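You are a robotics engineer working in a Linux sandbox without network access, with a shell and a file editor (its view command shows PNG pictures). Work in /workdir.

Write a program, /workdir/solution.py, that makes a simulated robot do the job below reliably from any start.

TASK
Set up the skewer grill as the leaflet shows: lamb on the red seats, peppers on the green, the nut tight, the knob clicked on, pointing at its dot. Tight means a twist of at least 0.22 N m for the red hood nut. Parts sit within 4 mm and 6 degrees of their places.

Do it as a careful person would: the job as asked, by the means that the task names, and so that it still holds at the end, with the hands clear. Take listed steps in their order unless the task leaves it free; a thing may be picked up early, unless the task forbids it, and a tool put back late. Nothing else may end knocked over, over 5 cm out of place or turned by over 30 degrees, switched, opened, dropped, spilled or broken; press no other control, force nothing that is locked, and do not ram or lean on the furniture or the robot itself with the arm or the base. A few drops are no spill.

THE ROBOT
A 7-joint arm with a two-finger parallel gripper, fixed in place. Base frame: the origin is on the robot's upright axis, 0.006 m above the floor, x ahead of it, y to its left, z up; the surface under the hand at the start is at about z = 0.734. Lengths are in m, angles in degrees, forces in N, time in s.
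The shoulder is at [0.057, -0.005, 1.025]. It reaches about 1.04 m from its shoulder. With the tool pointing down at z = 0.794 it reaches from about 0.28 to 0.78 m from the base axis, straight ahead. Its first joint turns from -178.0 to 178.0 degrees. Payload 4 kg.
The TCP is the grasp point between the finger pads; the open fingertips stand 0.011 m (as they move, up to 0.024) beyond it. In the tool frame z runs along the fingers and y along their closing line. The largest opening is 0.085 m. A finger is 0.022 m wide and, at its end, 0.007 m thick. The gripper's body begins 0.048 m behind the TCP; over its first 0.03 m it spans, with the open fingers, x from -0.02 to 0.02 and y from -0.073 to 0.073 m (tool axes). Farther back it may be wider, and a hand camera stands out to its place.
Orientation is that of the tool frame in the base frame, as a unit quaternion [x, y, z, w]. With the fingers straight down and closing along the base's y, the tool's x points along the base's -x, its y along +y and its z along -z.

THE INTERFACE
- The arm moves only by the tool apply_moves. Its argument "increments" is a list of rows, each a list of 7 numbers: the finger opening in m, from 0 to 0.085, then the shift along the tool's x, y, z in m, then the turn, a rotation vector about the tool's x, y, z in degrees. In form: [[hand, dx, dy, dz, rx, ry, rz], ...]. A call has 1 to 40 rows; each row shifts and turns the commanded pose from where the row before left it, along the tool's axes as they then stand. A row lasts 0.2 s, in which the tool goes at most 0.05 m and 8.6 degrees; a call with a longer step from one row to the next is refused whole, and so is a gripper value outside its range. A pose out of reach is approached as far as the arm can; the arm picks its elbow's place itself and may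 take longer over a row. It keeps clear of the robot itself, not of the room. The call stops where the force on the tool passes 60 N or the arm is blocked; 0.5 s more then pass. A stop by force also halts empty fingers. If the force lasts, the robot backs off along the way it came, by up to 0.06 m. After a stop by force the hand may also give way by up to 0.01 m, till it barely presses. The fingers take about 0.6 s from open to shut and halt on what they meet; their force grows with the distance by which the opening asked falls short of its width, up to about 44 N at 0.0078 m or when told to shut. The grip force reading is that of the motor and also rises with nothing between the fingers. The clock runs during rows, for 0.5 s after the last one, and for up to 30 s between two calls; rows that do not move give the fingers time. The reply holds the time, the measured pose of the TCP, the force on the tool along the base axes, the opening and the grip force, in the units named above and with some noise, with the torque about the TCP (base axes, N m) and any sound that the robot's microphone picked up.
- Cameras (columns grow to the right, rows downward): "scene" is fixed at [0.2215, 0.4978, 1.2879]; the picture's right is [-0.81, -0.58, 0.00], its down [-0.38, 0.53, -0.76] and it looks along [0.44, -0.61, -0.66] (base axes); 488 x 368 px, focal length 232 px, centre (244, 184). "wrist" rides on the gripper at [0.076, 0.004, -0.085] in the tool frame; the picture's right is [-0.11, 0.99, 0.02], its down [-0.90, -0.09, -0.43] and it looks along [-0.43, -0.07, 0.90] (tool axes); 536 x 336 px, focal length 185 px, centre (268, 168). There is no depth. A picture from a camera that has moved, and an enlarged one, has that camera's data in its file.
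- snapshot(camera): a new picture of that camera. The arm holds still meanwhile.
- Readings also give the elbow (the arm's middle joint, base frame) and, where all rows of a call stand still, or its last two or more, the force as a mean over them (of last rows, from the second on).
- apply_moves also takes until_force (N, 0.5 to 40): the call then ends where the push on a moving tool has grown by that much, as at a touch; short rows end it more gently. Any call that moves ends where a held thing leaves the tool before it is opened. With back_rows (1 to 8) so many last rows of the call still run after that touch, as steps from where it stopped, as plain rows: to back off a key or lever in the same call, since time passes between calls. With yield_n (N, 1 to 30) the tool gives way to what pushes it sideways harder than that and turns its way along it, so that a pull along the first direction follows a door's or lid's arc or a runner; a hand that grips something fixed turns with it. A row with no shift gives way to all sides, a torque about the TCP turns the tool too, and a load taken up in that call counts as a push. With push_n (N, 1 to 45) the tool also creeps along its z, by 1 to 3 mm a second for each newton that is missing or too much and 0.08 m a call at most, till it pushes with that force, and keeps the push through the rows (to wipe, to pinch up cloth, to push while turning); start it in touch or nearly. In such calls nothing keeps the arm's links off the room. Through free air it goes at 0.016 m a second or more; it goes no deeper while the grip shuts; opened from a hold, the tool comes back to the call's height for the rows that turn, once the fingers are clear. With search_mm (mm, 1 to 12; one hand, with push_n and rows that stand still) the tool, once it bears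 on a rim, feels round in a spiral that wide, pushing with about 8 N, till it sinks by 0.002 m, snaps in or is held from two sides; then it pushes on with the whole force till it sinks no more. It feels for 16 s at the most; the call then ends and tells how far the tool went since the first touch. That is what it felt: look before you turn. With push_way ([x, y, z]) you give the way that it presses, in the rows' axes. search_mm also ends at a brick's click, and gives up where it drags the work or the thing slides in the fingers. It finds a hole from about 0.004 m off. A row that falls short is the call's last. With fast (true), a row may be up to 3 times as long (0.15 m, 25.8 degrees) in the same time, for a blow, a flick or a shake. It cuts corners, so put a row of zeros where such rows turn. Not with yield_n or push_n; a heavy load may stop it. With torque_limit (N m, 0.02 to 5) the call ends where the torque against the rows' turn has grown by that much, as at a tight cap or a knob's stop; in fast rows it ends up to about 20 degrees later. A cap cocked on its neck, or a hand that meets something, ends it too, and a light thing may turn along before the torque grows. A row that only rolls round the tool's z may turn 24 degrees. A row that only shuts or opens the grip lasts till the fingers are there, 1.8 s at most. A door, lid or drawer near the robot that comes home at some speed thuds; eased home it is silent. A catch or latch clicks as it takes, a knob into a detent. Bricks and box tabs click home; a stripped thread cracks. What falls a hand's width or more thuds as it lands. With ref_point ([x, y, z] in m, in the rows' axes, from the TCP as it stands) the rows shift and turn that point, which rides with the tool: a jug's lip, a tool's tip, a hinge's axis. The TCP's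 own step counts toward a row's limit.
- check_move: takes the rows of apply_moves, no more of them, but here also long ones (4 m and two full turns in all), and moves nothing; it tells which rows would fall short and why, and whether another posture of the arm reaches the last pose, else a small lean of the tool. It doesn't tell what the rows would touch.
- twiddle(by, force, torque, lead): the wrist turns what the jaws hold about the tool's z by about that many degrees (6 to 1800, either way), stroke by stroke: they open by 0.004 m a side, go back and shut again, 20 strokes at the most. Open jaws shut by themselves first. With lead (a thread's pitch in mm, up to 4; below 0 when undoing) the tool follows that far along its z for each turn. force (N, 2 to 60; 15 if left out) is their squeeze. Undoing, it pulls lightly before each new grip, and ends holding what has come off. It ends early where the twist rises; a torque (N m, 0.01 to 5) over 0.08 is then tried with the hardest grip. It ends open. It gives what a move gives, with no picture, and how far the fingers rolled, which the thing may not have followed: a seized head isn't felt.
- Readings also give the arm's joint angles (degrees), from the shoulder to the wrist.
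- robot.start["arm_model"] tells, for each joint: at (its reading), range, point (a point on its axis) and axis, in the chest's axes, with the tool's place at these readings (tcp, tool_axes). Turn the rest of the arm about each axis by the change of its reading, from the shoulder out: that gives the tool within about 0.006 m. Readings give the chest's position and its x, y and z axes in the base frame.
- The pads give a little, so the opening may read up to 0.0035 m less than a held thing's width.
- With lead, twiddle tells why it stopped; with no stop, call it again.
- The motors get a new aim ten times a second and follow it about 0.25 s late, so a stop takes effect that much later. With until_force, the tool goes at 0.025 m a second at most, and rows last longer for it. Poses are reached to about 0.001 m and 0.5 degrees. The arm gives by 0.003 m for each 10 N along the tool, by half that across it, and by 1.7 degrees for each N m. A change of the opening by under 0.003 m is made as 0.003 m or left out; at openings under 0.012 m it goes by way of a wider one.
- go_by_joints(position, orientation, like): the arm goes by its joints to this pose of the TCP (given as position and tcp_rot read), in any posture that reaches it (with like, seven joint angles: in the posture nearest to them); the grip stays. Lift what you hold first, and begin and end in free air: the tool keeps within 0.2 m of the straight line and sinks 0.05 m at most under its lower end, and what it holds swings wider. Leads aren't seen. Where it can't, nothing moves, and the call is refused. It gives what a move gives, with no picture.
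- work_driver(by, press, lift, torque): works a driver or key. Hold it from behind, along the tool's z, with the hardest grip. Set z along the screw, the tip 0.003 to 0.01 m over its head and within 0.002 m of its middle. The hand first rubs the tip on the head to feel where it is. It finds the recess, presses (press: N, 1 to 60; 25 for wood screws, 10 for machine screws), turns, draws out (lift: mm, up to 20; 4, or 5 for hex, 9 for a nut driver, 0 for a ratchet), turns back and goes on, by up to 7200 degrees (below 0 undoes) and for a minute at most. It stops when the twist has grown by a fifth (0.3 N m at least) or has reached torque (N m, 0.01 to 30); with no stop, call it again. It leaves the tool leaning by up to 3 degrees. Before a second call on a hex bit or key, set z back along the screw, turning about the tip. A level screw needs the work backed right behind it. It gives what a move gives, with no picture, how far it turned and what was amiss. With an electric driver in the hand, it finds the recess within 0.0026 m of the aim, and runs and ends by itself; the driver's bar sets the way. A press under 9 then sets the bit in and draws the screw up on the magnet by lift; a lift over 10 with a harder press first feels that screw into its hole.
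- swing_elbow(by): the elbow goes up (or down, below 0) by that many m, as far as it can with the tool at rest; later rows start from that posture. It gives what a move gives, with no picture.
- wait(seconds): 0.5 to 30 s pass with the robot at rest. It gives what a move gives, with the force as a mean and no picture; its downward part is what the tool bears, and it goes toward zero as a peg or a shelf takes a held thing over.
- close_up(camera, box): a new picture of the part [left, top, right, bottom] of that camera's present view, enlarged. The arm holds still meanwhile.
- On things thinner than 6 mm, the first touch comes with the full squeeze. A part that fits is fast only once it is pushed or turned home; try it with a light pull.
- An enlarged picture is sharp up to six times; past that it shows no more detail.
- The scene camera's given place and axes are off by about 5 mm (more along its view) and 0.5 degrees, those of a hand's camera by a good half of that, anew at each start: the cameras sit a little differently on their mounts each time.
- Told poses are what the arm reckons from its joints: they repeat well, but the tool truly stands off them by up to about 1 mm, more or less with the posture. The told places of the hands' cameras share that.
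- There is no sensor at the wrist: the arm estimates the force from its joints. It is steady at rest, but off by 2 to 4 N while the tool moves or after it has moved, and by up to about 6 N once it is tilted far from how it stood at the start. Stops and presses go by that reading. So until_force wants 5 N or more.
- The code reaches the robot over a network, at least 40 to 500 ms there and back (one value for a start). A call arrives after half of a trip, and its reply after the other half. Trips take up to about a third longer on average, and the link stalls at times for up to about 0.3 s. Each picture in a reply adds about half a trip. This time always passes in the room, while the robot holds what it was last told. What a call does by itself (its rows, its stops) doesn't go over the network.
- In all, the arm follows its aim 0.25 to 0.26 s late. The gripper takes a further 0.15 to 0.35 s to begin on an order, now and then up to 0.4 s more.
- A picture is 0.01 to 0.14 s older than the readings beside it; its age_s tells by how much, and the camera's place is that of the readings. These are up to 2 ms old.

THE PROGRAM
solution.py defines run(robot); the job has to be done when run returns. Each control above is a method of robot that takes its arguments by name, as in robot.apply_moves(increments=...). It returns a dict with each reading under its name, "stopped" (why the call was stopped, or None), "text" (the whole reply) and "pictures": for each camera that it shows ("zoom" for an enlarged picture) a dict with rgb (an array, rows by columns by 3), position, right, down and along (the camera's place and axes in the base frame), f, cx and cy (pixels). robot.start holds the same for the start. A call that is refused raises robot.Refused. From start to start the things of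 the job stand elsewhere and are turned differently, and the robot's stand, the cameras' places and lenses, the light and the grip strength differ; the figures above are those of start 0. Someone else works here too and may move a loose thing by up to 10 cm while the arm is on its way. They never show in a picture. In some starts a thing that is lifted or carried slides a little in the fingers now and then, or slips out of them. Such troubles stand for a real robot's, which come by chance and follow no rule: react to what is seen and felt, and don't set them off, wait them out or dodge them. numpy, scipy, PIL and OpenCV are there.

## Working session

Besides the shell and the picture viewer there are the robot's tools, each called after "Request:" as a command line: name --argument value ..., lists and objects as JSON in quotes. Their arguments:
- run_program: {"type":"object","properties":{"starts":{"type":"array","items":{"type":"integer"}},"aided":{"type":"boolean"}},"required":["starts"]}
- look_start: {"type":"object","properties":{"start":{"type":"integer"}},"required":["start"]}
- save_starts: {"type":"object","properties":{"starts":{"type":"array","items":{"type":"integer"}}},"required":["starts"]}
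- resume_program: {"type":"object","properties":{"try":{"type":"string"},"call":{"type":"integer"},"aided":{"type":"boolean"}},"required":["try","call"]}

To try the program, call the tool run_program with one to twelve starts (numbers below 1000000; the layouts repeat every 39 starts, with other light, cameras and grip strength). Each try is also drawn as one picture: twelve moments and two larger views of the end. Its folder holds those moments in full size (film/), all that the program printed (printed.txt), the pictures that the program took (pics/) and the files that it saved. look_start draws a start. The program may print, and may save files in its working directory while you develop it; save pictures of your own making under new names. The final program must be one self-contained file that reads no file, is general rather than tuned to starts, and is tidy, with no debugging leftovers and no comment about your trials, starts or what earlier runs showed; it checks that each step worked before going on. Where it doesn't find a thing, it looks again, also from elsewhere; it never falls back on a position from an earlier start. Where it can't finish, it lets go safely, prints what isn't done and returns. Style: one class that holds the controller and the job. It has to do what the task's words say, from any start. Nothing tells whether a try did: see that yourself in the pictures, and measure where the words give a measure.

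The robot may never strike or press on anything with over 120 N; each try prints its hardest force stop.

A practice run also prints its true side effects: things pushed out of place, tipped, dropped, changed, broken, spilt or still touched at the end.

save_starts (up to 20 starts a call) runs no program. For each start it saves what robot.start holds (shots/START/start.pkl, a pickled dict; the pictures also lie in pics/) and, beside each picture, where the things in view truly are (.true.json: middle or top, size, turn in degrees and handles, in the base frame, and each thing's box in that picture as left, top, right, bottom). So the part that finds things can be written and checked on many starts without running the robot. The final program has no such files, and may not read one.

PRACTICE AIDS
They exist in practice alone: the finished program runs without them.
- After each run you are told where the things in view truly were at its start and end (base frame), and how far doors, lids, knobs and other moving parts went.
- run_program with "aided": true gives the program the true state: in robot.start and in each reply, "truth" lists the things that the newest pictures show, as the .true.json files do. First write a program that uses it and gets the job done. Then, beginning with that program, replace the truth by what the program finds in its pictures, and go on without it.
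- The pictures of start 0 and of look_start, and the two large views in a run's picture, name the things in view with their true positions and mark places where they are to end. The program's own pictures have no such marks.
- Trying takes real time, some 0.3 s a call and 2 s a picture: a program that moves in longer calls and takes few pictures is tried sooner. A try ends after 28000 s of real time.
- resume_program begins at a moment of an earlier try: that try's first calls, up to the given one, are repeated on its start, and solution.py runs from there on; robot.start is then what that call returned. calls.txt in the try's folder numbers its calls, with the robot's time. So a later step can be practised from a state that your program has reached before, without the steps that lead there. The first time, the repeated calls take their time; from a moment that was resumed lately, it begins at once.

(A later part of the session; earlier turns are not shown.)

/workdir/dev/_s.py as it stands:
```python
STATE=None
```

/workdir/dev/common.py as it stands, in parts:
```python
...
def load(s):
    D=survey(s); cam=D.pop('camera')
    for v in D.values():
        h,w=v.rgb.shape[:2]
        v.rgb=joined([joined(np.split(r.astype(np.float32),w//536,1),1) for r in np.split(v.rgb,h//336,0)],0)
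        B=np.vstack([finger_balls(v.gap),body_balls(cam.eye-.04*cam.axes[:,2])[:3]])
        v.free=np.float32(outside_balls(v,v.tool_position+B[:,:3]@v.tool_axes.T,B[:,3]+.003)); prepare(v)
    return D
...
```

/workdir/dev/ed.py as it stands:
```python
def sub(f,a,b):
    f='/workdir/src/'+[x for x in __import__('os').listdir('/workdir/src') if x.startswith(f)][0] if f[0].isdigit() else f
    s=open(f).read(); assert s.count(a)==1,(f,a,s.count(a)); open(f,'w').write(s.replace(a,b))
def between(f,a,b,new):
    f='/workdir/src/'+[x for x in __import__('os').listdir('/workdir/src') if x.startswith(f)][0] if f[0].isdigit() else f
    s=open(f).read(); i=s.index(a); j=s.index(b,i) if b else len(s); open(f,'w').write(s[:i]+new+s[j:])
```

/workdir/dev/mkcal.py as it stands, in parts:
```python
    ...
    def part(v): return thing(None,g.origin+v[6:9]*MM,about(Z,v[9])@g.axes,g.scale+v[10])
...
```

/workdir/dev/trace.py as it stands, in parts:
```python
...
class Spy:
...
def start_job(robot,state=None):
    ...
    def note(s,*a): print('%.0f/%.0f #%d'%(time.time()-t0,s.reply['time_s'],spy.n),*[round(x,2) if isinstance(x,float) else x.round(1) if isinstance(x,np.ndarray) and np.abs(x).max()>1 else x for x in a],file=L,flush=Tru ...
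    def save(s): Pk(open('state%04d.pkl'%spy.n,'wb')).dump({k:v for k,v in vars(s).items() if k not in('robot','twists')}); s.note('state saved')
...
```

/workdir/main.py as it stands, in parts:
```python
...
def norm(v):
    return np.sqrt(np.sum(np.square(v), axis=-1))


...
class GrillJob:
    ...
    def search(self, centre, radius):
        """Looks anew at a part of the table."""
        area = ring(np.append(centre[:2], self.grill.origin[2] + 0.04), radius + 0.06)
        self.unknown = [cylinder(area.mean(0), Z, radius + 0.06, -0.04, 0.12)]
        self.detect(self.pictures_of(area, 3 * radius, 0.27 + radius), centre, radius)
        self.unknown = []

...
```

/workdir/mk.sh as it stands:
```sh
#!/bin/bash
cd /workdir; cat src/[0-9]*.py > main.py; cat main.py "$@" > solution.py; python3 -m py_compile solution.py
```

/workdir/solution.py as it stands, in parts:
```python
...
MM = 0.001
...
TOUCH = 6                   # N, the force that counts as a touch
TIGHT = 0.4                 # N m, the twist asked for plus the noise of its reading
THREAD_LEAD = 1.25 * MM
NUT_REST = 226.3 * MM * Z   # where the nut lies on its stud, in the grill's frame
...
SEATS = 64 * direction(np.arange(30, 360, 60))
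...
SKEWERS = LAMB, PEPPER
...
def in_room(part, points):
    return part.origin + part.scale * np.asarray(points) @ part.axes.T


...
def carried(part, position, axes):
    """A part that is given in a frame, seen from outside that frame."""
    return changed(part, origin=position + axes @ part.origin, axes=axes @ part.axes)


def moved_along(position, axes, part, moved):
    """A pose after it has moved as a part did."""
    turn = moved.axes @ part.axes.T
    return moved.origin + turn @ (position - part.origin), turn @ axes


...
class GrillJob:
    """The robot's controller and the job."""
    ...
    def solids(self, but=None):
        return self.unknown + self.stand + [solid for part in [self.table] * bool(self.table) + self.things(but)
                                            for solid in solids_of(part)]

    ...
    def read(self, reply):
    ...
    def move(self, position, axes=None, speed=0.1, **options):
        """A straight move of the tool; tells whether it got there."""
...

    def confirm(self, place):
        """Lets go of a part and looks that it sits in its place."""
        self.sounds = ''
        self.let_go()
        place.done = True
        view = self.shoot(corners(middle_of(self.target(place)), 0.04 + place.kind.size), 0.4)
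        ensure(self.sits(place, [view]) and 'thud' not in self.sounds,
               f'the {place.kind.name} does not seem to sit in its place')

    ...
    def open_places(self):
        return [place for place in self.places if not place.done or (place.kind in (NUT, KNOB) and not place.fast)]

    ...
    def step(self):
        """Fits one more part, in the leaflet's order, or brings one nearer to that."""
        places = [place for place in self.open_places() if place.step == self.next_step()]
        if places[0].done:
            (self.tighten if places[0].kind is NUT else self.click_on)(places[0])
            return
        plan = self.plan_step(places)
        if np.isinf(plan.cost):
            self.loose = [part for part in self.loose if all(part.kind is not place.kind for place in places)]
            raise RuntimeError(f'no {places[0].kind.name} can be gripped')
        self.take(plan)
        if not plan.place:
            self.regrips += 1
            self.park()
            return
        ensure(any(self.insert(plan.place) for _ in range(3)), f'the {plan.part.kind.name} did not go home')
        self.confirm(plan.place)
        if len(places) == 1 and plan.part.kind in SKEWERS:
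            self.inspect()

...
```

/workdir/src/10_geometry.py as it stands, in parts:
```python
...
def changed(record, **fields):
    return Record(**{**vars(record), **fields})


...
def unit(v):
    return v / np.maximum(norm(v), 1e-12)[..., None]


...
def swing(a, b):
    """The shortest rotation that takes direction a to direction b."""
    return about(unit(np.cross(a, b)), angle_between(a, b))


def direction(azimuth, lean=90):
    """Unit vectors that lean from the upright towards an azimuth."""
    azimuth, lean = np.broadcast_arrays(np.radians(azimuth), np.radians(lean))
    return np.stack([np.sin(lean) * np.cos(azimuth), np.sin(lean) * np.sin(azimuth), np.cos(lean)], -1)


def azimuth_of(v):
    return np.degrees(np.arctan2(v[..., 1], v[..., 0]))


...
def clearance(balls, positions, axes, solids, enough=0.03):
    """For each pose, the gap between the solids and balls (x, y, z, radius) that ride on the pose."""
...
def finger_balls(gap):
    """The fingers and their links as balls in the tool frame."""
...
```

```bash
cd /workdir && cat src/60_survey.py; sed -n 1,177p src/35_parts.py
```

```text
    def sight_grill(self, view):
        """The grill as one picture shows it, or None."""
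        seen = refine([view], refine([view], self.grill, (), (6, 6, 10, 0, 0, 3)))
        if seen.score < 0.45:
            seen = refine([view], find_grill([view], self.grill.origin, 0.15, self.grill.scale))
        return seen if seen.score > 0.45 and trace(view, seen)[3].mean() > 0.35 else None

    def get_bearings(self):
        """Finds grill, leaflet and table in two pictures from high up, and gives these."""
        for bearing in (12, 40, -15, 25, 0):
            centre = 0.58 * direction(bearing) + TABLE_HEIGHT * Z
            self.grill, self.table, self.palette, self.fixed = None, None, None, []
            self.unknown = [box(centre + 0.3 * X, np.eye(3), (0.6, 1.5, 0.26))]
            view = self.look(ring(centre, 0.6), 1.4, 0, 15, 0.6, 0)
            seen = refine([view], find_grill([view], centre, 0.4, 1.0))
            if seen.score < 0.45:
                continue
            scale = (view.eye[2] - TABLE_HEIGHT) / (view.eye[2] - seen.origin[2])
            self.grill = thing(GRILL, view.eye + scale * (seen.origin - view.eye), seen.axes, scale)
            views = [view, self.look(corners(self.grill.origin + (0.26, 0, 0.1), 0.42), 1.2, 0, 40, 0.6, 0)]
            self.fixed = [find_leaflet(views, self.grill.origin)]
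            self.table = find_table(views, self.fixed[0])
            if self.fixed[0].score + self.table.score > 0.65:
                self.unknown = [self.table_top(), cylinder(self.grill.origin, Z, 0.11, 0, 0.22)]
                return views
        raise RuntimeError('the grill was not found')

    def table_top(self):
        """The room over the table that loose parts may take up."""
        return box(self.table.origin, self.table.axes, (0.47, 0.6, 0.17))

    def measure_grill(self, views):
        """Calibrates on the grill from these and further pictures; leaves out those from before it was moved."""
        sightings = [(view, seen) for view in views if (seen := self.sight_grill(view))]
        for _ in range(3):
            for stance in ((0, 35, 0.3, 0), (-90, 32, 0.34, 90), (90, 32, 0.34, -90), (0, 15, 0.42, 160)):
                view = self.look(ring(middle_of(self.grill), 0.13), 0.5, *stance)
                if seen := self.sight_grill(view):
                    sightings.append((view, seen))
                    self.grill = changed(seen, origin=np.append(seen.origin[:2], self.grill.origin[2]))
            while len(sightings) >= 5:
                errors, grill = calibrate(sightings, self.grill)
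                if all(edge_score([corrected(view, errors)], grill) > 0.7 * seen.score for view, seen in sightings):
                    self.errors, self.grill, self.camera = errors, grill, corrected(self.camera, errors)
                    return corrected(sightings[-1][0], errors)
                del sightings[0]
        raise RuntimeError('the grill could not be measured')

    def pictures_of(self, points, grain, distance, stances=FROM_ALL_ROUND, roll=None):
        """Pictures from several sides, which differ a little from call to call."""
        twist = next(self.twists)
        return [self.look(points, grain, azimuth + twist, lean, distance, roll) for azimuth, lean in stances]

    def pictures_of_table(self):
        views = []
        for side in (0.27, -0.27):
            points = in_room(self.table, np.column_stack(grid((-0.45, 0.05), side + np.array((-0.36, 0.36)), 0.05)))
            roll = azimuth_of(self.table.axes[:, 0]) - azimuth_of(points.mean(0))
            views += self.pictures_of(points, 0.8, 0.56, FROM_THE_FRONT, roll)
        return views

    def pictures_of_rack(self):
        return self.pictures_of(ring(in_room(self.fixed[1], (0.01, 0, 0.05)), 0.25), 0.65, 0.42)

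    def pictures_of_grill(self):
        return self.pictures_of(corners(in_room(self.grill, 0.11 * Z), 0.17), 0.45, 0.36)

    def missing(self, kind):
        return kind.count - sum(part.kind is kind for part in self.things() + [self.held] * bool(self.held))

    def anything_missing(self):
        return any(self.missing(kind) > 0 for kind in PARTS)

    def remember(self, part, views):
        room = corners(middle_of(part), 0.04 + 1.5 * part.kind.size)
        self.loose.append(changed(part, views=[cropped(view, room) for view in best_views(views, room.mean(0))]))

    def forget(self, part):
        self.loose = [other for other in self.loose if other is not part]

    def is_a_seat(self, part):
        """Whether what looks like an upturned cup is just the ring of an empty seat."""
        offsets = in_room(self.grill, SEATS * MM) - middle_of(part)
        return part.kind is CUP and part.axes[2, 2] < -0.8 and norm(offsets[:, :2]).min() < 12 * MM

    def detect(self, views, centre, radius, least=0.8):
        """Takes stock of a disc of the table and of the grill there: forgets what is gone, finds what is missing."""
        for part in [part for part in self.loose if norm((middle_of(part) - centre)[:2]) < radius]:
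            self.forget(part)
            seen = refine(best_views(views, middle_of(part)), part, self.things())
            if seen.score > max(0.9 * part.kind.sure, 0.8 * part.score) and self.missing(part.kind) > 0:
                self.remember(seen, views)
        levels = [(np.append(centre[:2], self.grill.origin[2]), radius + 0.04)]
        if self.places and norm((centre - self.grill.origin)[:2]) < radius + 0.14:
            levels.append((in_room(self.grill, (0.02, 0, 0.034)), 0.13))
            levels += [(part.origin + 0.012 * Z, 0.08) for part in self.fitted() if part.kind is HOOD]
        for level, kind in itertools.product(levels, PARTS):
            if self.missing(kind) > 0:
                known = self.things() + [changed(self.table, kind=BEFORE_THE_TABLE)]
                found = candidates(views, kind, self.grill.scale, *level, known, self.missing(kind))
                found = [part for part in found if not self.is_a_seat(part)]
                for part in chosen(found, known, self.missing(kind), least * kind.sure):
                    self.remember(part, views)
                    self.note('found', kind.name, middle_of(part), part.score, round(angle_between(part.axes[:, 2], Z))) if self.places else 0

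    def survey(self):
        """Finds the grill and all parts, and calibrates the camera on the way."""
        views = self.get_bearings() + self.pictures_of_table()
        view = self.measure_grill(views)
        views = [changed(corrected(view, self.errors), fields={}) for view in views]
        leaflet = find_leaflet(views[:2], self.grill.origin)
        self.table = find_table(views, leaflet)
        self.fixed = [leaflet, find_board(views, self.grill.origin, self.grill.scale)]
        self.search_table(views[2:])
        if self.anything_missing():
            self.search_table()
        self.flats = [part.origin for part in self.loose if part.kind in (CUP, HOOD) and part.axes[2, 2] > 0.998]
        colours = sample(view.colours, project(view, in_room(self.grill, GRILL.paint[:48, :3]))[0]).reshape(6, 8, -1)
        redness = colours[..., RED].mean(1) - colours[..., GREEN].mean(1)
        steps = ([(CUP, seat + 40 * Z) for seat in SEATS], [(GUARD, 40.5 * Z)],
                 [(LAMB if red > np.median(redness) else PEPPER, seat + 44 * Z) for seat, red in zip(SEATS, redness)],
                 [(HOOD, 189.7 * Z)], [(NUT, NUT_REST / MM)], [(KNOB, 127 * X + 31.5 * Z)])
        self.places = [Record(step=step, kind=kind, origin=origin * MM, done=False, fast=False)
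                       for step, places in enumerate(steps) for kind, origin in places]

    def search(self, centre, radius):
        """Looks anew at a part of the table."""
        area = ring(np.append(centre[:2], self.grill.origin[2] + 0.04), radius + 0.06)
        self.unknown = [cylinder(area.mean(0), Z, radius + 0.06, -0.04, 0.12)]
        self.detect(self.pictures_of(area, 3 * radius, 0.27 + radius), centre, radius)
        self.unknown = []

    def search_table(self, views=None):
        """Looks at the whole table and round the rack, and then closely at what was seen but faintly."""
        self.unknown = [self.table_top()]
        views = (views or self.pictures_of_table()) + self.pictures_of_rack()
        self.detect(views, in_room(self.table, -0.23 * X), 0.6, least=0.6)
        self.unknown = []
        for part in [part for part in self.loose if part.score < 0.9 * part.kind.sure]:
            self.forget(part)
            self.search(middle_of(part), 0.1)

    def search_closely(self):
        """Looks at the table bit by bit, as long as something is missing."""
        for spot in in_room(self.table, np.column_stack(grid((-0.34, -0.1), (0.2, 0.44, -0.2, -0.44), 0))):
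            if self.anything_missing():
                self.search(spot, 0.17)

    def sits(self, place, views):
        """Whether pictures show a part in its place."""
        target, others = self.target(place), self.things(place)
        part, spread, lean = target, leeway(place.kind, 1) * (1, 1, 1, 0.5, 0.5, 1), 5
        if place.kind in SKEWERS:
            part, spread, lean = pivoted(target, 0.01, size=0.13), (0.5, 0.5, 0.7, 2, 2, 0), 6.5
        seen = refine(views, part, others, spread)
        off, tilt = norm(seen.origin - target.origin), angle_between(seen.axes[:, 2], Z)
        self.note('sits', place.kind.name, seen.score, (seen.origin - target.origin) / MM, tilt)
        return seen.score > 0.35 and off < 3.5 * MM and tilt < lean

    def pinned(self, place):
        """Whether a fitted part is fastened, or held in its place by a later one."""
        later = [other for other in self.places if other.done and other.step > place.step]
        return place.done and (place.fast or any(other.kind is HOOD or norm((other.origin - place.origin)[:2]) < MM
                                                 for other in later))

    def inspect(self):
        """Looks at the grill from all sides: where it stands, and which parts sit in their places."""
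        views = self.pictures_of_grill()
        grill, others = self.assembly()
        seen = refine(views, grill, others, (1.5, 1.5, 0, 0, 0, 1))
        if seen.score < 0.35:
            poses = [(axes, grill.scale * GRILL.middle) for axes in about(Z, np.arange(-40, 41, 5)) @ grill.axes]
            moved = by_edges(views, grill.kind, grill.scale, spread_over(grill.origin, 0.15, 0.1), poses, 5, 4)
            seen = best_of([seen] + [refine(views, rough, (), (4, 4, 0, 0, 0, 3)) for rough in moved])
        self.note('inspect', seen.score, (seen.origin - grill.origin) / MM, rotation_vector(seen.axes @ grill.axes.T)[2])
        ensure(seen.score > 0.25, 'the grill was not found again')
        if norm(in_room(seen, 0.1 * np.eye(3)) - in_room(grill, 0.1 * np.eye(3))).max() > 1.5 * MM:
            self.grill = changed(self.grill, origin=seen.origin, axes=seen.axes)
        self.unknown = []
        step = self.next_step()
        for place in self.places:
            if place.step <= step and not self.pinned(place) and (place.done or self.missing(place.kind) > 0):
                place.done = self.sits(place, views)

    def look_over(self):
        """Makes sure once more of the fitted parts that the hood does not hide."""
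        views = self.pictures_of_grill()
        for place in self.places:
            shown = sum(trace(view, self.target(place), self.things(place))[3].mean() for view in views)
            if place.done and place.kind in (CUP, HOOD, NUT, KNOB) and shown > 0.3:
                place.done = self.sits(place, views)

# ---------------------------------------------------------------- the things of the job

def band(colour, radius, heights, count=6, lean=90, at=(0, 0, 0)):
    """Spots of a colour round the z axis, as rows of point, normal and colour."""
    azimuth, height = grid(turns(count), heights)
    azimuth = azimuth + 37 * height
    points = (radius * direction(azimuth) + np.outer(height, Z) + at) * MM
    return np.column_stack([points, direction(azimuth, lean), np.full(len(points), colour)])


def patch(colour, xs, ys, height):
    """Spots of a colour on a level face."""
    return np.column_stack(grid(np.multiply(xs, MM), np.multiply(ys, MM), height * MM, 0, 0, 1, colour))


def turns(count):
    return np.arange(count) * 360 / count


def rod(radius, low, high, **options):
    return turned([(0, low), (radius, low), (radius, high), (0, high)], **options)


def tube(inner, outer, low, high):
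    return turned([(outer - 1, low), (outer, low), (outer, high), (inner, high), (inner, low), (outer - 1, low)])


def kind_of(name, **traits):
    """A kind of thing: its shape and coloured spots for the eye, its hull (mm) for the planner.

    'rests' are the poses in which it is sought (lean, height of its middle, azimuths, spins), and 'lays'
    the leans at which it may be set down; let go at 40 degrees, a short part rocks onto its foot.
    """
    defaults = dict(paint=np.zeros((0, 7)), hull=[], blocks=[], round=True, freedom=np.ones(6), count=1, rests=[],
                    lays=(0, 40, 90, 180), squeeze=OPEN)
    return Record(name=name, **{**defaults, **traits})


def grip(width, height, pitch, depth, cost=0.0, spin=0, final=True, slack=6):
    """A grip across a part's axis at a height, the fingertips 'depth' beyond that point (mm).

    A positive pitch swings the part's foot towards the camera. A grip that is not 'final'
    serves only to lay the part down where it can be gripped better. The part may be
    narrower there than 'width' by up to 'slack'.
    """
    return Record(width=width * MM, height=height * MM, depth=depth * MM, cost=cost, final=final, slack=slack * MM,
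                  tool=about(Z, spin) @ about(Y, 180 - pitch))


def low_grip(width, height, pitch, lowest, **options):
    """A grip whose fingertips reach down to the height 'lowest'."""
    depth = (height - lowest - 11 * abs(np.sin(np.radians(pitch)))) / np.cos(np.radians(pitch))
    return grip(width, height, pitch, depth, **options)


def side_grips(width, height, depth, cost, spins=(0,)):
    """Grips for a short part that has fallen over; past a pitch of 90, it takes two turns to stand it up."""
    return [grip(width, height, pitch, depth, cost + (pitch / 40) ** 2, spin, final=False)
            for pitch in (-135, -90, -45, 45, 75, 135, 180) for spin in spins]


def handle_grip(pitch, beyond):
    """A grip on a skewer's handle whose fingertips reach 'beyond' its axis."""
    sine, cosine = np.abs(np.sin(np.radians(pitch))), np.cos(np.radians(pitch))
    final = 35 <= pitch <= 60
    return grip(12.6, 134 - 9 * cosine, pitch, (beyond - 11 * abs(cosine)) / sine, final=final,
                cost=(12 - beyond) / 4 + (abs(pitch - 48) / 15 if final else 1))


def press(top, pitch, spin):
    """Shut fingers, whose lowest edge bears on the middle of a part's top."""
    return low_grip(0, top + 11 / np.sin(np.radians(pitch)), pitch, top, cost=pitch / 10, spin=spin)


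def skewer(name, food_colour, handle_colour, food):
    return kind_of(
        name=name, colours=[food_colour, VIVID], count=3, size=0.05, spacing=1.2 * MM, middle=70 * MM * Z,
        shape=[turned([(0, 0), (0.6, 0), (2.4, 5), (2.4, 120)], drawn='contour'),
               turned([(0, 31), (15, 31), (18, 50), (18, 100), (16, 110), (0, 110)], drawn=None),
               turned([(0, 119), (4.7, 119), (6.1, 122), (6.1, 146.8), (4.7, 149.8), (0, 149.8)], drawn='contour')],
        paint=np.vstack(food + [band(handle_colour, 5, [121, 126, 131, 137, 143, 148]),
                                band(handle_colour, 3, [149], 3, 0)]),
        hull=[(3, 0, 31), (17, 31, 110), (6, 110, 150)], entry=27, squeeze=3.5 * MM, sure=0.45, lays=[90],
        grips=[handle_grip(pitch, beyond) for pitch in (37, 48, 59) for beyond in (8.5, 12)]
        + [handle_grip(pitch * side, 8) for pitch in (50, 70, 90, 110, 130) for side in (-1, 1) if pitch * side != 50]
        + [grip(12.6, 134, pitch, 12, cost=3, final=False) for pitch in (-25, 0, 25)]
        + [grip(39, height, pitch * side, 8, cost=6, final=False, slack=21)
           for height in (45, 70, 96) for pitch in (62, 90, 118) for side in (-1, 1)])


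SEATS = 64 * direction(np.arange(30, 360, 60))
GRILL = kind_of(
    name='grill', size=0.08, round=False, freedom=(1, 1, 1, 0, 0, 1), spacing=3 * MM, middle=45 * MM * Z,
    shape=[turned([(22, 40), (29, 40), (29, 46.2), (28.2, 47), (23, 47), (20.8, 44.8), (20.8, 40), (22, 40)],
                  seat, 'contour') for seat in SEATS]
    + [turned([(0, 41), (22, 41), (22, 50), (14, 50), (14, 199), (3.9, 199), (3.9, 226), (0, 226)], drawn=None)],
    paint=np.vstack([band(RED_OR_GREEN, 25, [46], 8, 0, seat) for seat in SEATS]
                    + [band(PALE, 8, [42], 3, 0, seat) for seat in SEATS]
                    + [patch(DARK, [110, 128, 144], [-38, -12, 12, 38], 30)]),
    hull=[(98, 0, 40), (93, 40, 47), (14, 47, 199), (4, 199, 228)], blocks=[((88, -44, 0), (150, 44, 30))])
GRILL_DETAILS = [rod(4, 199.5, 227, drawn='contour'), rod(97.5, 0, 39.5, drawn=None),
                 block((90, -44, 29.4), (150, 44, 29.5), 'contour'), rod(3, 30, 42, at=(127, 0, 0), drawn='contour'),
                 rod(3, 30, 30.1, at=(102.5, 0, 0), drawn='contour')]
BOARD = kind_of(
    name='board', size=0.15, round=False, freedom=(1, 1, 0, 0, 0, 1), spacing=4 * MM,
    middle=np.array([-127, 0, 10]) * MM,
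    shape=[block((-287, -140, 9.9), (33, 140, 10), 'contour'), block((-20, -132, 10.5), (20, 132, 38))]
    + [rod(2.8, 38.3, 38.4, at=(0, y, 0), drawn='contour') for y in np.arange(-112.5, 113, 45)],
    paint=patch(WOOD, [-280, -265, -200, -130, -60, 0, 27], [-134, -120, -45, 45, 120, 134], 10),
    blocks=[((-287, -140, 0), (33, 140, 10)), ((-20, -132, 0), (20, 132, 38))])
TABLE = kind_of(
    name='table', size=0.5, round=False, freedom=(1, 1, 0, 0, 0, 1), spacing=20 * MM, middle=np.zeros(3),
    shape=[block((-470, -600, -0.1), (400, 600, 0), 'contour')],
    blocks=[((-470, -1200, -40), (400, 600, 0)), ((-1500, 605, -700), (600, 700, 1500)),
            ((400, -1200, -700), (500, 700, 1500))])
BEFORE_THE_TABLE = kind_of(name='empty room', shape=[], blocks=[((-1500, -1200, -300), (-520, 700, 300))])
LEAFLET = kind_of(
    name='leaflet', size=0.15, round=False, freedom=(1, 1, 0, 0, 0, 1), spacing=12 * MM, middle=150 * MM * Z, lean=30.8,
    shape=[block((-0.1, y, 7), (0, y + 0.1, 272), 'contour') for y in np.arange(-205, 206, 102.5)]
    + [block((-0.1, -205, z), (0, 205, z + 0.1), 'contour') for z in (7, 139.5, 272)]
    + [block((1, -214, 0), (1.1, 214, 303.5), 'contour')],
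    blocks=[((0, -215, 0), (20, 215, 305))])
CUP = kind_of(
    name='cup', size=0.018, count=6, spacing=2 * MM, middle=15 * MM * Z,
    shape=[turned([(0, 0), (19.7, 0), (19.8, 4), (23, 24), (19.7, 24), (16.9, 3.5), (7, 3.5), (7, 31), (5.7, 31),
                   (3.2, 22), (3.2, 4), (0, 4)])],
    grips=[low_grip(46, 23, pitch, lowest, cost=abs(pitch) / 30 + (lowest - 9.5) / 3)
           for pitch in (-30, -18, 0, 18, 30) for lowest in (9.5, 12)] + side_grips(46, 20, 8, 1),
    entry=8, hull=[(23, 0, 25), (7, 25, 31)], step=3, sure=0.52,
    rests=[(0, 15, [0], [0]), (24, 14, turns(6), [0]), (83, 22, turns(18), [0]), (163, 15, turns(6), [0])])
GUARD = kind_of(
    name='guard', size=0.06, spacing=3 * MM, middle=65 * MM * Z, shape=[tube(23, 26, 0, 130)],
    grips=[grip(52, 104, pitch * side, 11, cost=abs(pitch - 50) / 30) for pitch in (40, 52, 65, 80) for side in (-1, 1)]
    + [grip(52, 65, pitch, 11, cost=2, final=False) for pitch in (-90, 90)]
    + [grip(52, 124, pitch, 8, cost=4, final=False) for pitch in (-115, -90, -65, 65, 90, 115)],
    entry=188, hull=[(26, 0, 130)], step=5, sure=0.52, lays=(0, 90),
    rests=[(0, 65, [0], [0]), (90, 26, turns(18) / 2, [0])])
HOOD = kind_of(
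    name='hood', size=0.08, spacing=3 * MM, middle=15 * MM * Z,
    shape=[turned([(85, 0), (88, 0), (88, 13), (86, 15), (18, 15), (18, 30), (4.6, 30), (4.6, 11), (85, 11), (85, 0)])],
    grips=[low_grip(36, 26, pitch, 17, cost=abs(pitch) / 8) for pitch in (-24, -12, 0, 12, 24)],
    entry=38.5, hull=[(88, 0, 15), (18, 15, 30)], step=5, sure=0.48, lays=[0],
    rests=[(0, 15, [0], [0]), (180, 15, [0], [0])])
LAMB = skewer('lamb skewer', RED, VIVID,
              [band(RED, 12, [35, 42, 49, 64, 70, 76, 90, 98, 106]), band(PALE, 13, [56.5, 82.5], 8)])
PEPPER = skewer('pepper skewer', GREEN, GREEN,
                [band(GREEN, 13, [35, 40, 65, 71, 97, 105]), band(YELLOW, 13, [55.5, 86.5], 10),
                 band(PALE, 13, [46, 77.5])])
SKEWERS = LAMB, PEPPER
NUT = kind_of(
    name='nut', colours=[CRIMSON], size=0.014, spacing=1.5 * MM, middle=11 * MM * Z,
    shape=[turned([(0, 0), (16.3, 0), (16.3, 18), (13, 20.5), (7, 21.7), (0, 22)], drawn='contour')],
    paint=np.vstack([band(CRIMSON, 14, [2, 16], 10), band(CRIMSON, 8, [20], 5, 0), band(CRIMSON, 11, [0], 5, 180)]),
    grips=[low_grip(33, 12, pitch, lowest, cost=lowest / 3 + abs(pitch) / 20)
           for pitch in (-30, -15, 0, 15, 30) for lowest in (3, 11)] + side_grips(33, 10, 4, 5),
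    entry=0, hull=[(17, 0, 22)], step=1.5, sure=0.66,
    rests=[(0, 11, [0], [0]), (28, 14, turns(6), [0]), (90, 17, turns(16), [0]), (180, 11, [0], [0])])
SCREWING_GRIP = low_grip(33, 12, 0, 4)
KNOB = kind_of(
    name='knob', colours=[VIVID, WOOD], size=0.014, round=False, spacing=1.5 * MM, middle=11 * MM * Z,
    shape=[turned([(0, 0), (16, 0), (16, 11), (14, 13), (0, 13)], drawn='contour'),
           block((-14.5, -5.5, 10), (14.5, 5.5, 26), 'contour'),
           block((2.2, -1.6, 26.3), (13.2, 1.6, 26.4), 'contour')],
    paint=np.vstack([band(ORANGE, 14, [2, 10], 8), patch(ORANGE, np.arange(-11, -3), 0, 26),
                     patch(PALE, np.arange(4, 12), 0, 26), band(ORANGE, 11, [0], 5, 180)]),
    grips=[low_grip(11, 22, pitch, 14, cost=abs(pitch) / 20, spin=spin)
           for pitch in (-20, 0, 12, 20, 30) for spin in (0, 180)]
    + [low_grip(32, 16, pitch, 2, cost=3 + pitch / 20, spin=spin * side)
       for pitch in (24, 32, 42) for spin in (45, 60, 72, 84) for side in (-1, 1)]
    + side_grips(32, 7, 4, 1, turns(12)),
    entry=12, hull=[(16, 0, 26)], step=1.5, sure=0.6,
    rests=[(0, 11, [0], turns(24)), (28, 14, turns(6), turns(18)), (100, 15, turns(12), turns(12)),
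           (125, 13, turns(18), [-90, 90]), (180, 15, [0], turns(12) / 2)])
PRESSES = [press(26, pitch, spin) for pitch in (12, 22, 32, 42) for spin in range(-90, 91, 18)]
PARTS = LAMB, PEPPER, HOOD, GUARD, KNOB, NUT, CUP
```

```bash
cd /workdir && cat lg; cat dv.sh; cat dev/go.py; ls runs | tr '\n' ' '; ls shots | head -50 | tr '\n' ' '; python - <<'E'
import json,glob
f=glob.glob('shots/*/pics/*scene.true.json')[0]
d=json.load(open(f)); print(type(d)); 
for t in (d if isinstance(d,list) else d.get('things',d)):
    print(t)
E
```

```text
#!/usr/bin/env python3
# compact log: ./lg RUN... (anomalies only) or ./lg -a FROM TO RUN
import sys,re
a=sys.argv[1:]; rng=None
if a[0]=='-a': rng=int(a[1]),int(a[2]); a=a[3:]
for r in a:
    out=[]; n=0; last=''; seq=''; ref=0
    def flush():
        global seq
        if seq: out.append('  ok:'+seq); seq=''
    for l in open('/workdir/runs/%s/log.txt'%r):
        m=re.match(r'(\d+/\d+) #(\d+) (.*)',l)
        if m: last=m[1]; n=int(m[2]); l='#%d %s'%(n,m[3])
        l=re.sub(r' +',' ',l.strip()).replace('[ ','[').replace(' ]',']').replace('array','').replace(' skewer','')
        if re.match(r'[~^ ]*$|Traceback',l) or 'state saved' in l: continue
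        if rng:
            if rng[0]<=n<=rng[1]: out.append(l[:210])
            continue
        w=l.split(); v=[float(x) for x in re.findall(r'-?\d+\.\d*(?:e-?\d+)?',l)]; k=w[1] if len(w)>1 else ''
        if w[0]=='REFUSED': ref+=1; continue
        l=re.sub(r"(, )?'stops so far': '[^']*'(, )?",'',l); l=l.replace('; the commanded pose is now the measured one','').replace('it sank and bears again, or is held from two sides','sank').replace('the tool went since the first touch','went').replace('apply_moves ','').replace("'stopped': 'stopped in ","'")
        if '{}' in l or "{'stopped': 'touch'}" in l: continue
        if k=='found' and v[3]>.48: seq+=' +'+w[2][0]; continue
        if w[0]=='call' and ("{'stopped': 'touch'}" in l or ('twiddle' in l and ('stopped' not in l or 'torque asked' in l)) or "'snap'" in l): continue
        if k=='PLAN': seq+=' %s%s@%d'%(w[2][:3],'*'*('None' in l),n); continue
        if k=='pregrasp' and v[1]>.38 and max(map(abs,v[2:]))<2.5: continue
        if k=='hold' and v[0]>.45 and max(map(abs,v[1:4]))<4.5 and max(map(abs,v[4:]))<3: continue
        if k=='point' and v[0]>.5 and max(map(abs,v[1:]))<14: continue
        if k=='grill' and v[0]>.35 and max(map(abs,v[1:]))<1.8: continue
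        if k=='height' and abs(v[0])<3.2: continue
        if k=='sits' and ((v[0]>.45 and sum(x*x for x in v[1:4])<8 and v[4]<4.8) or v[0]<.27): continue
        if k=='inspect' and v[0]>.42 and max(map(abs,v[1:]))<1.5: continue
        if k=='after': continue
        if k=='rolled': seq+=' r%.0f'%v[0]; continue
        if k.startswith('gri:'): l='#%d %d parts '%(n,len(w)-5)+' '.join(x for x in w[1:-1] if float(x[4:8])<.5)
        flush(); out.append(l[:190])
    flush(); print('==',r,last,'refused',ref)
    if len(out)>45: out=out[:30]+['...']+out[-14:]
    print('\n'.join(out))
#!/bin/bash
# ./dv.sh tail.py [state]
cd /workdir; if [ -n "$2" ]; then echo "STATE='/workdir/$2'" > dev/_s.py; else echo "STATE=None" > dev/_s.py; fi; ./mk.sh dev/trace.py dev/_s.py $1

def run(robot):
    j,L=start_job(robot,STATE)
    try: j.run()
    except BaseException: traceback.print_exc(file=L)
    j.save(); j.note('END',[p.kind.name for p in j.open_places()],'cpu %.0f'%time.process_time(),'mem',__import__('resource').getrusage(0).ru_maxrss//1024)
    try:
        if j.places and not j.open_places():
            j.sight_knob(j.places[-1])
            for az in (-90,0,90): j.look(corners(in_room(j.grill,.11*Z),.19),.45,az,62,.38)
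    except BaseException: traceback.print_exc(file=L)
    L.close()
003_start20 004_start0 005_start0 006_start0 007_start0 007_start2 008_start11 008_start20 008_start21 008_start24 008_start25 008_start28 008_start3 008_start35 008_start37 008_start38 008_start6 008_start8 009_start0 009_start2 010_start0 010_start2 011_start0 011_start2 011_start21 012_start0 013_start0 014_start0 015_start0 016_start0 017_start0 018_start0 019_start0 020_start1 020_start11 021_start17 021_start20 021_start35 021_start8 021_start9 022_start40 022_start50 022_start59 022_start63 022_start67 022_start76 023_start63 024_start12 024_start22 024_start31 024_start33 024_start64 024_start77 025_start63 026_start63 027_start116 027_start42 027_start45 027_start5 027_start60 027_start61 028_start155 028_start41 028_start43 028_start46 028_start49 028_start52 029_start53 029_start54 029_start55 029_start57 029_start58 029_start62 030_start47 030_start56 030_start62 030_start65 030_start66 030_start68 031_start47 032_start47 033_start56 033_start69 033_start70 033_start71 033_start73 033_start75 034_start71 034_start72 034_start74 034_start78 034_start86 034_start87 035_start102 035_start79 035_start80 035_start90 035_start95 035_start98 037_start43 037_start58 037_start65 037_start90 038_start43 038_start90 039_start100 039_start106 039_start129 039_start81 039_start82 039_start83 040_start109 040_start111 040_start113 040_start115 040_start84 040_start85 0 1 10 11 12 13 14 15 16 17 18 19 2 20 21 22 23 24 25 26 27 28 29 3 30 31 32 33 34 35 36 37 38 39 4 5 6 7 8 9 90 <class 'dict'>
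{'name': 'skewer grill', 'centre': [0.48, 0.154, 0.866], 'size': [0.203, 0.257, 0.237], 'yaw': -88.0, 'tilt': 0, 'foot_top_z': [0.748, 0.984], 'box': [139, 181, 197, 243]}
{'name': 'drip cup', 'centre': [0.381, 0.481, 0.773], 'size': [0.048, 0.048, 0.032], 'yaw': 160.0, 'tilt': 0, 'foot_top_z': [0.757, 0.789], 'box': [125, 187, 135, 195]}
{'name': 'drip cup', 'centre': [0.366, 0.411, 0.773], 'size': [0.048, 0.048, 0.032], 'yaw': -96.0, 'tilt': 0, 'foot_top_z': [0.757, 0.789], 'box': [125, 195, 136, 204]}
{'name': 'drip cup', 'centre': [0.381, 0.315, 0.773], 'size': [0.048, 0.048, 0.032], 'yaw': 19.0, 'tilt': 0, 'foot_top_z': [0.757, 0.789], 'box': [133, 204, 144, 213]}
{'name': 'drip cup', 'centre': [0.495, 0.5, 0.773], 'size': [0.048, 0.048, 0.032], 'yaw': -23.0, 'tilt': 0, 'foot_top_z': [0.757, 0.789], 'box': [145, 178, 155, 185]}
{'name': 'drip cup', 'centre': [0.453, 0.397, 0.773], 'size': [0.048, 0.048, 0.032], 'yaw': 111.0, 'tilt': 0, 'foot_top_z': [0.757, 0.789], 'box': [143, 189, 153, 198]}
{'name': 'drip cup', 'centre': [0.461, 0.301, 0.773], 'size': [0.048, 0.048, 0.032], 'yaw': 19.0, 'tilt': 0, 'foot_top_z': [0.757, 0.789], 'box': [150, 198, 161, 208]}
{'name': 'lamb skewer', 'centre': [0.693, 0.01, 0.767], 'size': [0.036, 0.036, 0.156], 'yaw': 168.0, 'tilt': 99, 'foot_top_z': [0.737, 0.797], 'box': [218, 206, 231, 225]}
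{'name': 'pepper skewer', 'centre': [0.719, -0.028, 0.764], 'size': [0.036, 0.036, 0.156], 'yaw': -5.0, 'tilt': 93, 'foot_top_z': [0.736, 0.793], 'box': [226, 208, 242, 229]}
{'name': 'lamb skewer', 'centre': [0.624, -0.023, 0.836], 'size': [0.036, 0.036, 0.156], 'yaw': -95.0, 'tilt': 2, 'foot_top_z': [0.757, 0.915], 'box': [210, 204, 219, 229]}
{'name': 'pepper skewer', 'centre': [0.742, -0.182, 0.765], 'size': [0.036, 0.036, 0.156], 'yaw': -156.0, 'tilt': 90, 'foot_top_z': [0.741, 0.789], 'box': [243, 231, 276, 246]}
{'name': 'lamb skewer', 'centre': [0.652, -0.068, 0.836], 'size': [0.036, 0.036, 0.156], 'yaw': -44.0, 'tilt': 1, 'foot_top_z': [0.758, 0.914], 'box': [221, 208, 230, 229]}
{'name': 'pepper skewer', 'centre': [0.683, -0.204, 0.836], 'size': [0.036, 0.036, 0.156], 'yaw': -79.0, 'tilt': 2, 'foot_top_z': [0.757, 0.914], 'box': [248, 225, 257, 248]}
{'name': 'heater guard', 'centre': [0.649, 0.535, 0.815], 'size': [0.054, 0.054, 0.135], 'yaw': -150.0, 'tilt': 0, 'foot_top_z': [0.748, 0.883], 'box': [164, 152, 178, 175]}
{'name': 'grill hood', 'centre': [0.47, -0.194, 0.774], 'size': [0.183, 0.183, 0.031], 'yaw': -88.0, 'tilt': 0, 'foot_top_z': [0.758, 0.789], 'box': [179, 255, 230, 310]}
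{'name': 'red hood nut', 'centre': [0.608, 0.291, 0.768], 'size': [0.035, 0.035, 0.023], 'yaw': -21.0, 'tilt': 0, 'foot_top_z': [0.757, 0.78], 'box': [180, 189, 187, 196]}
```

```bash
cd /workdir && cat dev/trace.py; python - <<'E'
import glob,re,numpy as np
first=[];later=[]
for f in sorted(glob.glob('runs/0[23]*/log.txt')):
    prev=''
    for l in open(f):
        m=re.search(r'sits (\w+) skewer (.*)',l)
        if m:
            v=[float(x) for x in re.findall(r'-?\d+\.\d*(?:e-?\d+)?',m[2])]
            if v[0]>.4: (first if 'sits' not in prev and 'inspect' not in prev else later).append(v)
        if re.match(r'\d+/\d+ #',l): prev=l
for a in (first,later):
    a=np.array(a); print(len(a)); print(np.histogram(a[:,4],np.arange(0,7.1,.5))[0]); print(np.hypot(a[:,1],a[:,2]).mean(), a[:,3].mean())
E
```

```text
# ---- development tail: logging, pictures and state
import pickle,time,traceback,os
np.set_printoptions(precision=3,suppress=True,linewidth=220,legacy='1.25')
def crop(v,parts,p,size=.1,px=200,others=()):
    z=px/(size*pixels_per_metre(v,p)); u=project(v,p)[0]; M=np.array([[z,0,px/2-z*u[0]],[0,z,px/2-z*u[1]]])
    im=cv2.warpAffine(np.float32(v.rgb),M,(px,px),flags=cv2.INTER_CUBIC); im=np.uint8(np.clip(im*min(2.5,235/(np.percentile(im,98)+1)),0,255))[...,::-1].copy()
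    for part in parts:
        _,u,_,seen=trace(v,part,[o for o in others if o is not part])
        for x,y in np.rint(u[seen]*z+M[:,2]).astype(int):
            if 0<=x<px and 0<=y<px: im[y,x]=(255,255,0)
    return im
KINDS={k.name:k for k in (GRILL,TABLE,LEAFLET,BOARD,CUP,GUARD,HOOD,LAMB,PEPPER,NUT,KNOB)}
class Pk(pickle.Pickler):
    def persistent_id(s,o):
        if type(o) is Record:
            if KINDS.get(getattr(o,'name',0)) is o: return ('kind',o.name)
            if hasattr(o,'file'): return ('view',o.file,o.eye,o.axes,o.middle,o.free.shape)
def read_view(f):
    v=pickle.load(open(f,'rb')); v.rgb=cv2.imdecode(v.rgb,1); v.free=cv2.imdecode(v.free,0); v.file=f; return changed(v,edges=edge_field(v.rgb,.9),colours=classify(v.rgb,v.palette),fields={})
class Up(pickle.Unpickler):
    def __init__(s,f): super().__init__(open(f,'rb')); s.dir=os.path.dirname(f); s.c={}
    def persistent_load(s,i):
        if i[0]=='kind': return KINDS[i[1]]
        f=os.path.join(s.dir,i[1])
        if f not in s.c: s.c[f]=read_view(f)
        v=changed(s.c[f],eye=i[2],axes=i[3])
        if len(i)>4 and i[5]!=v.free.shape:
            x,y=np.rint(v.middle-i[4]).astype(int); h,w=i[5]
            v=changed(v,middle=i[4],fields={},**{n:getattr(v,n)[y:y+h,x:x+w].copy() for n in('rgb','edges','colours','free')})
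        return v
class Spy:
    def __init__(s,robot,L): s.r=robot; s.n=0; s.L=L; s.start=robot.start; s.Refused=robot.Refused; s.T=open('texts.txt','w')
    def __getattr__(s,name):
        def f(**kw):
            s.n+=1
            try: r=getattr(s.r,name)(**kw)
            except s.Refused as e: s.n-=1; print('   REFUSED',s.n,name,e,kw.get('like') and np.round(kw['like']),file=s.L,flush=True); raise
            extra={k:v for k,v in r.items() if k not in('time_s','position','tcp_rot','force','torque','finger_gap','finger_force','joint angles','elbow','chest position','chest axes','text','pictures','truth') and v is not None and 'mean' not in k and 'allow' not in k and not k.startswith('stopped ')}
            if 'as much as was asked' in str(extra.get('stopped')): extra['stopped']='touch'
            if name!='close_up':
                print('#',s.n,name,{k:(v if k!='increments' else (len(v),np.round(v[0],4).tolist())) for k,v in kw.items() if k not in('like','orientation')},'\n',r['text'],file=s.T,flush=True)
                if extra: print('   call',s.n,name,extra,'F',r.get('force'),file=s.L,flush=True)
            return r
        return f
def start_job(robot,state=None):
    L=open('log.txt','w'); t0=time.time(); spy=Spy(robot,L); J=GrillJob; G=globals(); last={}
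    def note(s,*a): print('%.0f/%.0f #%d'%(time.time()-t0,s.reply['time_s'],spy.n),*[round(x,2) if isinstance(x,float) else x.round(1) if isinstance(x,np.ndarray) and np.abs(x).max()>1 else x for x in a],file=L,flush=True)
    def save(s): Pk(open('state%04d.pkl'%spy.n,'wb')).dump({k:v for k,v in vars(s).items() if k not in('robot','twists')}); s.note('state saved')
    J.note=note; J.save=save; shoot=J.shoot; ref=refine
    def shoot2(s,*a):
        v=shoot(s,*a); f='view%04d.pkl'%spy.n
        w=Record(**{k:x for k,x in vars(v).items() if k not in('tones','edges','fields','colours')}); w.palette=s.palette
        w.rgb=cv2.imencode('.png',np.uint8(np.clip(v.rgb+.5,0,255)))[1]; w.free=cv2.imencode('.png',np.uint8(v.free))[1]
        pickle.dump(w,open(f,'wb')); v.file=f; last['v']=v; last['i']=0; return v
    def refine2(views,part,others=(),*a,**k):
        p=ref(views,part,others,*a,**k)
        if views and views[-1] is last.get('v') and last['i']<6:
            Pk(open('fit%04d_%d.pkl'%(spy.n,last['i']),'wb')).dump((views,changed(part,views=0),[changed(o,views=0) for o in others],a,k,changed(p,views=0))); last['i']+=1
        return p
    confirm=J.confirm
    def confirm2(s,place):
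        if place.kind in SKEWERS and s.held: s.hand_view(); s.note('after')
        return confirm(s,place)
    J.confirm=confirm2
    J.shoot=shoot2; G['refine']=refine2
    if state:
        j=J.__new__(J); vars(j).update(Up(state).load()); j.robot=spy; j.twists=itertools.cycle((0,0,35,-35,-20)); spy.n=int(state[-8:-4])
        for p in j.places:
            vars(p).setdefault('fast',False)
        vars(j).setdefault('failures',[]); vars(j).setdefault('doubt',None); vars(j).setdefault('sounds',''); j.setbacks=j.regrips=0; j.arm.limits[1,0]=-6
    else: j=J(spy)
    return j,L
329
[16 35 57 83 50 45 23 12  5  2  1  0  0  0]
0.5619576120362119 0.4890851063829787
604
[  5  17  15  28  68 121 197 112  24   9   6   1   1   0]
0.631489039333629 1.119799668874172
```

```bash
cd /workdir && cat > dev/offs.py <<'E'
# offsets of cups' and skewers' middles from their seats, from the true end positions (mm)
import numpy as np
def offs(grill,yaw,nut,knob,cups,sk):
    k=(nut[2]-knob[2])/185.3; a=np.radians(yaw-90); d=np.array([np.cos(a),np.sin(a)])
    c=(np.array(nut[:2])+np.array(grill)-26*k*d+np.array(knob[:2])-127*k*d)/3
    seats=c+64*k*np.array([[np.cos(a+np.radians(t)),np.sin(a+np.radians(t))] for t in range(30,360,60)])
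    f=lambda ps:[np.linalg.norm(seats-p,axis=1).min() for p in np.array(ps).reshape(-1,2)]
    return k,f(cups),f(sk)
if __name__=='__main__':
  D={81:((480,154),-88,(507,155,985),(375,152,793),(565,125,449,186,509,90,450,122,564,189),(448,190,448,118,507,86,564,119)),
  82:((558,18),-119,(579,6,967),(474,65,790),(551,-47,519,5,549,58,611,-47),(522,9,613,-51,546,-46)),
  83:((471,229),-64,(493,239,964),(386,187,790),(433,242,459,191,467,292,527,288),(527,292,466,296,432,246,459,186)),
  100:((414,136),-86,(439,138,965),(319,130,790),(443,78,389,106,385,165,493,110,489,170),(497,109,489,175,385,103,447,78)),
  106:((580,73),-86,(605,75,953),(485,67,777),(555,41,610,15,551,102,659,49),(551,106,553,37,606,18,656,47)),
  129:((429,75),-69,(452,84,967),(338,40,788),(392,94,413,37,431,141,491,131),(492,135,391,98,432,145,412,32)),
  84:((416,297),-87,(443,298,978),(312,292,786),(388,264,385,329,441,364),(449,230,438,365,384,260,386,334)),
  85:((452,196),-101,(476,191,960),(359,214,786),(431,230,488,249,420,171),(485,251,430,234,416,172)),
  109:((416,113),-107,(439,106,946),(325,141,773),(399,150,458,164,422,50,381,92),(421,45,379,89,458,168,402,154)),
  111:((483,59),-90,(510,59,975),(377,60,781),(453,27,453,94,511,125),(510,129,569,97,452,89,452,23)),
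  113:((583,161),-100,(610,156,988),(479,180,795),(548,133,660,112,559,199,597,92),(677,179,658,109,555,202,595,87,546,138)),
  115:((609,-6),-111,(635,-16,984),(509,33,787),(611,-78,592,37,569,-25,678,-68),(591,41,568,-24,608,-80,675,-70))}
  C=[];S=[]
  for s,v in D.items():
    k,c,sk=offs(*v); C+=c;S+=sk; print(s,round(k,3),np.round(c,1),np.round(sk,1))
  print(np.mean(C),np.std(C),np.mean(S),np.std(S),np.mean(np.array(S)>4),len(S))
E
python dev/offs.py; python - <<'E'
import json,glob,collections
c=collections.Counter()
for f in glob.glob('/workdir/shots/*/pics/*scene.true.json'):
    for t in json.load(open(f))['things']:
        if t['name'].endswith(' skewer') and t['tilt']<10: c[t['tilt']]+=1
print(c); print([k for k in json.load(open(f))])
E
```

```text
81 1.036 [0.7 1.  0.8 1.7 1.9] [3.4 3.5 3.9 5.5]
82 0.955 [1.1 0.5 1.  0.7] [5.3 5.  4.2]
83 0.939 [1.5 1.6 1.4 1.2] [2.9 2.7 2.7 3.5]
100 0.944 [0.3 1.8 0.8 1.5 1.8] [4.7 3.2 3.8 4.1]
106 0.95 [0.4 1.  0.7 0.9] [4.4 4.4 4.8 3.9]
129 0.966 [0.8 1.1 1.1 1.1] [3.1 4.3 3.8 4.2]
84 1.036 [1.8 1.1 1.5] [3.3 1.7 4.2 5.8]
85 0.939 [0.7 1.3 1. ] [2.6 3.4 3.2]
109 0.934 [0.9 1.8 1.2 0.7] [4.  4.  5.1 5.7]
111 1.047 [1.5 1.5 1.6] [2.7 4.3 3.8 2.8]
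113 1.042 [1.2 1.7 0.5 1.6] [4.7 5.3 4.5 4.9 4.5]
115 1.063 [1.4 0.2 1.9 0.7] [4.  2.4 2.7 3.1]
1.1540882510336927 0.4591527634487383 3.9138873793041005 0.9426291253044031 0.46808510638297873 47
Counter({2: 78, 3: 27, 4: 10, 1: 4, 5: 4})
['time_s', 'things']
```

```bash
cd /workdir && cp solution.py dev/release_040.py && cp -r src dev/src_040 && python - <<'E'
exec(open('dev/ed.py').read())
sub('70','''    def confirm(self, place):''','''    def lean_out(self, place):
        """Leans a skewer outwards in its socket and its cup the other way, so that its middle stays over its seat."""
        skewer, out = carried(self.held, *self.aim), unit(self.grill.axes @ place.origin * (X + Y))
        leaning = changed(skewer, origin=skewer.origin + (1.5 * Z - 2.8 * out) * MM,
                          axes=swing(skewer.axes[:, 2], direction(azimuth_of(out), SOCKET_PLAY)) @ skewer.axes)
        self.note('lean gap', *[clearance(balls, p[None], a[None], self.solids())[0] / MM for balls in (finger_balls(self.gap + 0.009), self.body) for p, a in (self.aim, moved_along(*self.aim, skewer, leaning))])
        self.move(*moved_along(*self.aim, skewer, leaning), speed=0.01, until_force=2 * TOUCH)

    def confirm(self, place):''')
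sub('70','''        self.confirm(plan.place)
        if len(places)''','''        if plan.part.kind in SKEWERS:
            self.lean_out(plan.place)
        self.confirm(plan.place)
        if len(places)''')
sub('00','''THREAD_LEAD =''','''SOCKET_PLAY = 3.4           # how far a skewer leans in its cup when it is left alone
THREAD_LEAD =''')
E
cat > dev/lean.py <<'E'

def run(robot):
    j,L=start_job(robot,STATE)
    seen={}
    cu=GrillJob.close_up
    def close_up(s,corner,extent,size):
        r=s.robot.close_up(camera='wrist', box=np.append(corner, np.minimum(corner + extent, size)).tolist())
        t=r.get('truth',[])
        for x in (t['things'] if isinstance(t,dict) else t):
            if s.places:
                c=np.array(x['centre']); d=norm((in_room(s.grill,SEATS*MM)-c)[:,:2])
                if 'cup' in x['name'] or x['name'].endswith(' skewer'):
                    if d.min()<.015: seen[x['name'][-3:],int(d.argmin())]=(c/MM,x['tilt'],x['yaw'])
                else: seen[x['name']]=(c/MM,x['size'],x['yaw'])
        return r['pictures']['zoom']
    GrillJob.close_up=close_up
    pg=GrillJob.pictures_of_grill
    def pictures_of_grill(s):
        views=pg(s)
        if 'skewer grill' in seen:
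            c,size,yaw=seen['skewer grill']; k=s.grill.scale; d=s.grill.axes[:2,0]
            cs=[c[:2]-26*k*d]
            if s.places[-2].fast and 'red hood nut' in seen: cs.append(seen['red hood nut'][0][:2])
            if s.places[-1].fast and 'orange timer knob' in seen: cs.append(seen['orange timer knob'][0][:2]-127*k*d)
            c=np.mean(cs,0); out=[]
            for i in range(6):
                r=(s.grill.axes@SEATS[i])[:2]*k; R=np.array([unit(r),unit(r)[::-1]*(-1,1)])
                if ('wer',i) in seen and ('cup',i) in seen:
                    a,b=R@(seen['cup',i][0][:2]-c-r),R@(seen['wer',i][0][:2]-c-r)
                    out.append('TRUE %d t%.0f k%.2f cup %5.1f %5.1f  skewer %5.1f %5.1f = %.1f tilt %d yaw %d cupyaw %d'%(i,s.reply['time_s'],k,*a,*b,norm(b),*seen['wer',i][1:],(seen['cup',i][2]-azimuth_of(s.grill.axes@SEATS[i]))%360))
            print('\n'.join(out),file=L,flush=True)
        return views
    GrillJob.pictures_of_grill=pictures_of_grill
    try: j.run()
    except BaseException: traceback.print_exc(file=L)
    j.save(); j.note('END',[p.kind.name for p in j.open_places()])
    L.close()
E
./dv.sh dev/lean.py && python -c "import solution" && sed -n 1,120p src/10_geometry.py | grep -n -A7 "def swing\|def direction\|def azimuth_of"
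```

```text
51:def swing(a, b):
52-    """The shortest rotation that takes direction a to direction b."""
53-    return about(unit(np.cross(a, b)), angle_between(a, b))
54-
55-
56:def direction(azimuth, lean=90):
57-    """Unit vectors that lean from the upright towards an azimuth."""
58-    azimuth, lean = np.broadcast_arrays(np.radians(azimuth), np.radians(lean))
59-    return np.stack([np.sin(lean) * np.cos(azimuth), np.sin(lean) * np.sin(azimuth), np.cos(lean)], -1)
60-
61-
62:def azimuth_of(v):
63-    return np.degrees(np.arctan2(v[..., 1], v[..., 0]))
64-
65-
66-def frame(z, towards=(0.8, 0.59, 0.11)):
67-    """Axes with the given z, and with x as near as can be to 'towards'."""
68-    z, towards = np.broadcast_arrays(unit(z), towards)
69-    y = unit(np.cross(z, towards))
```

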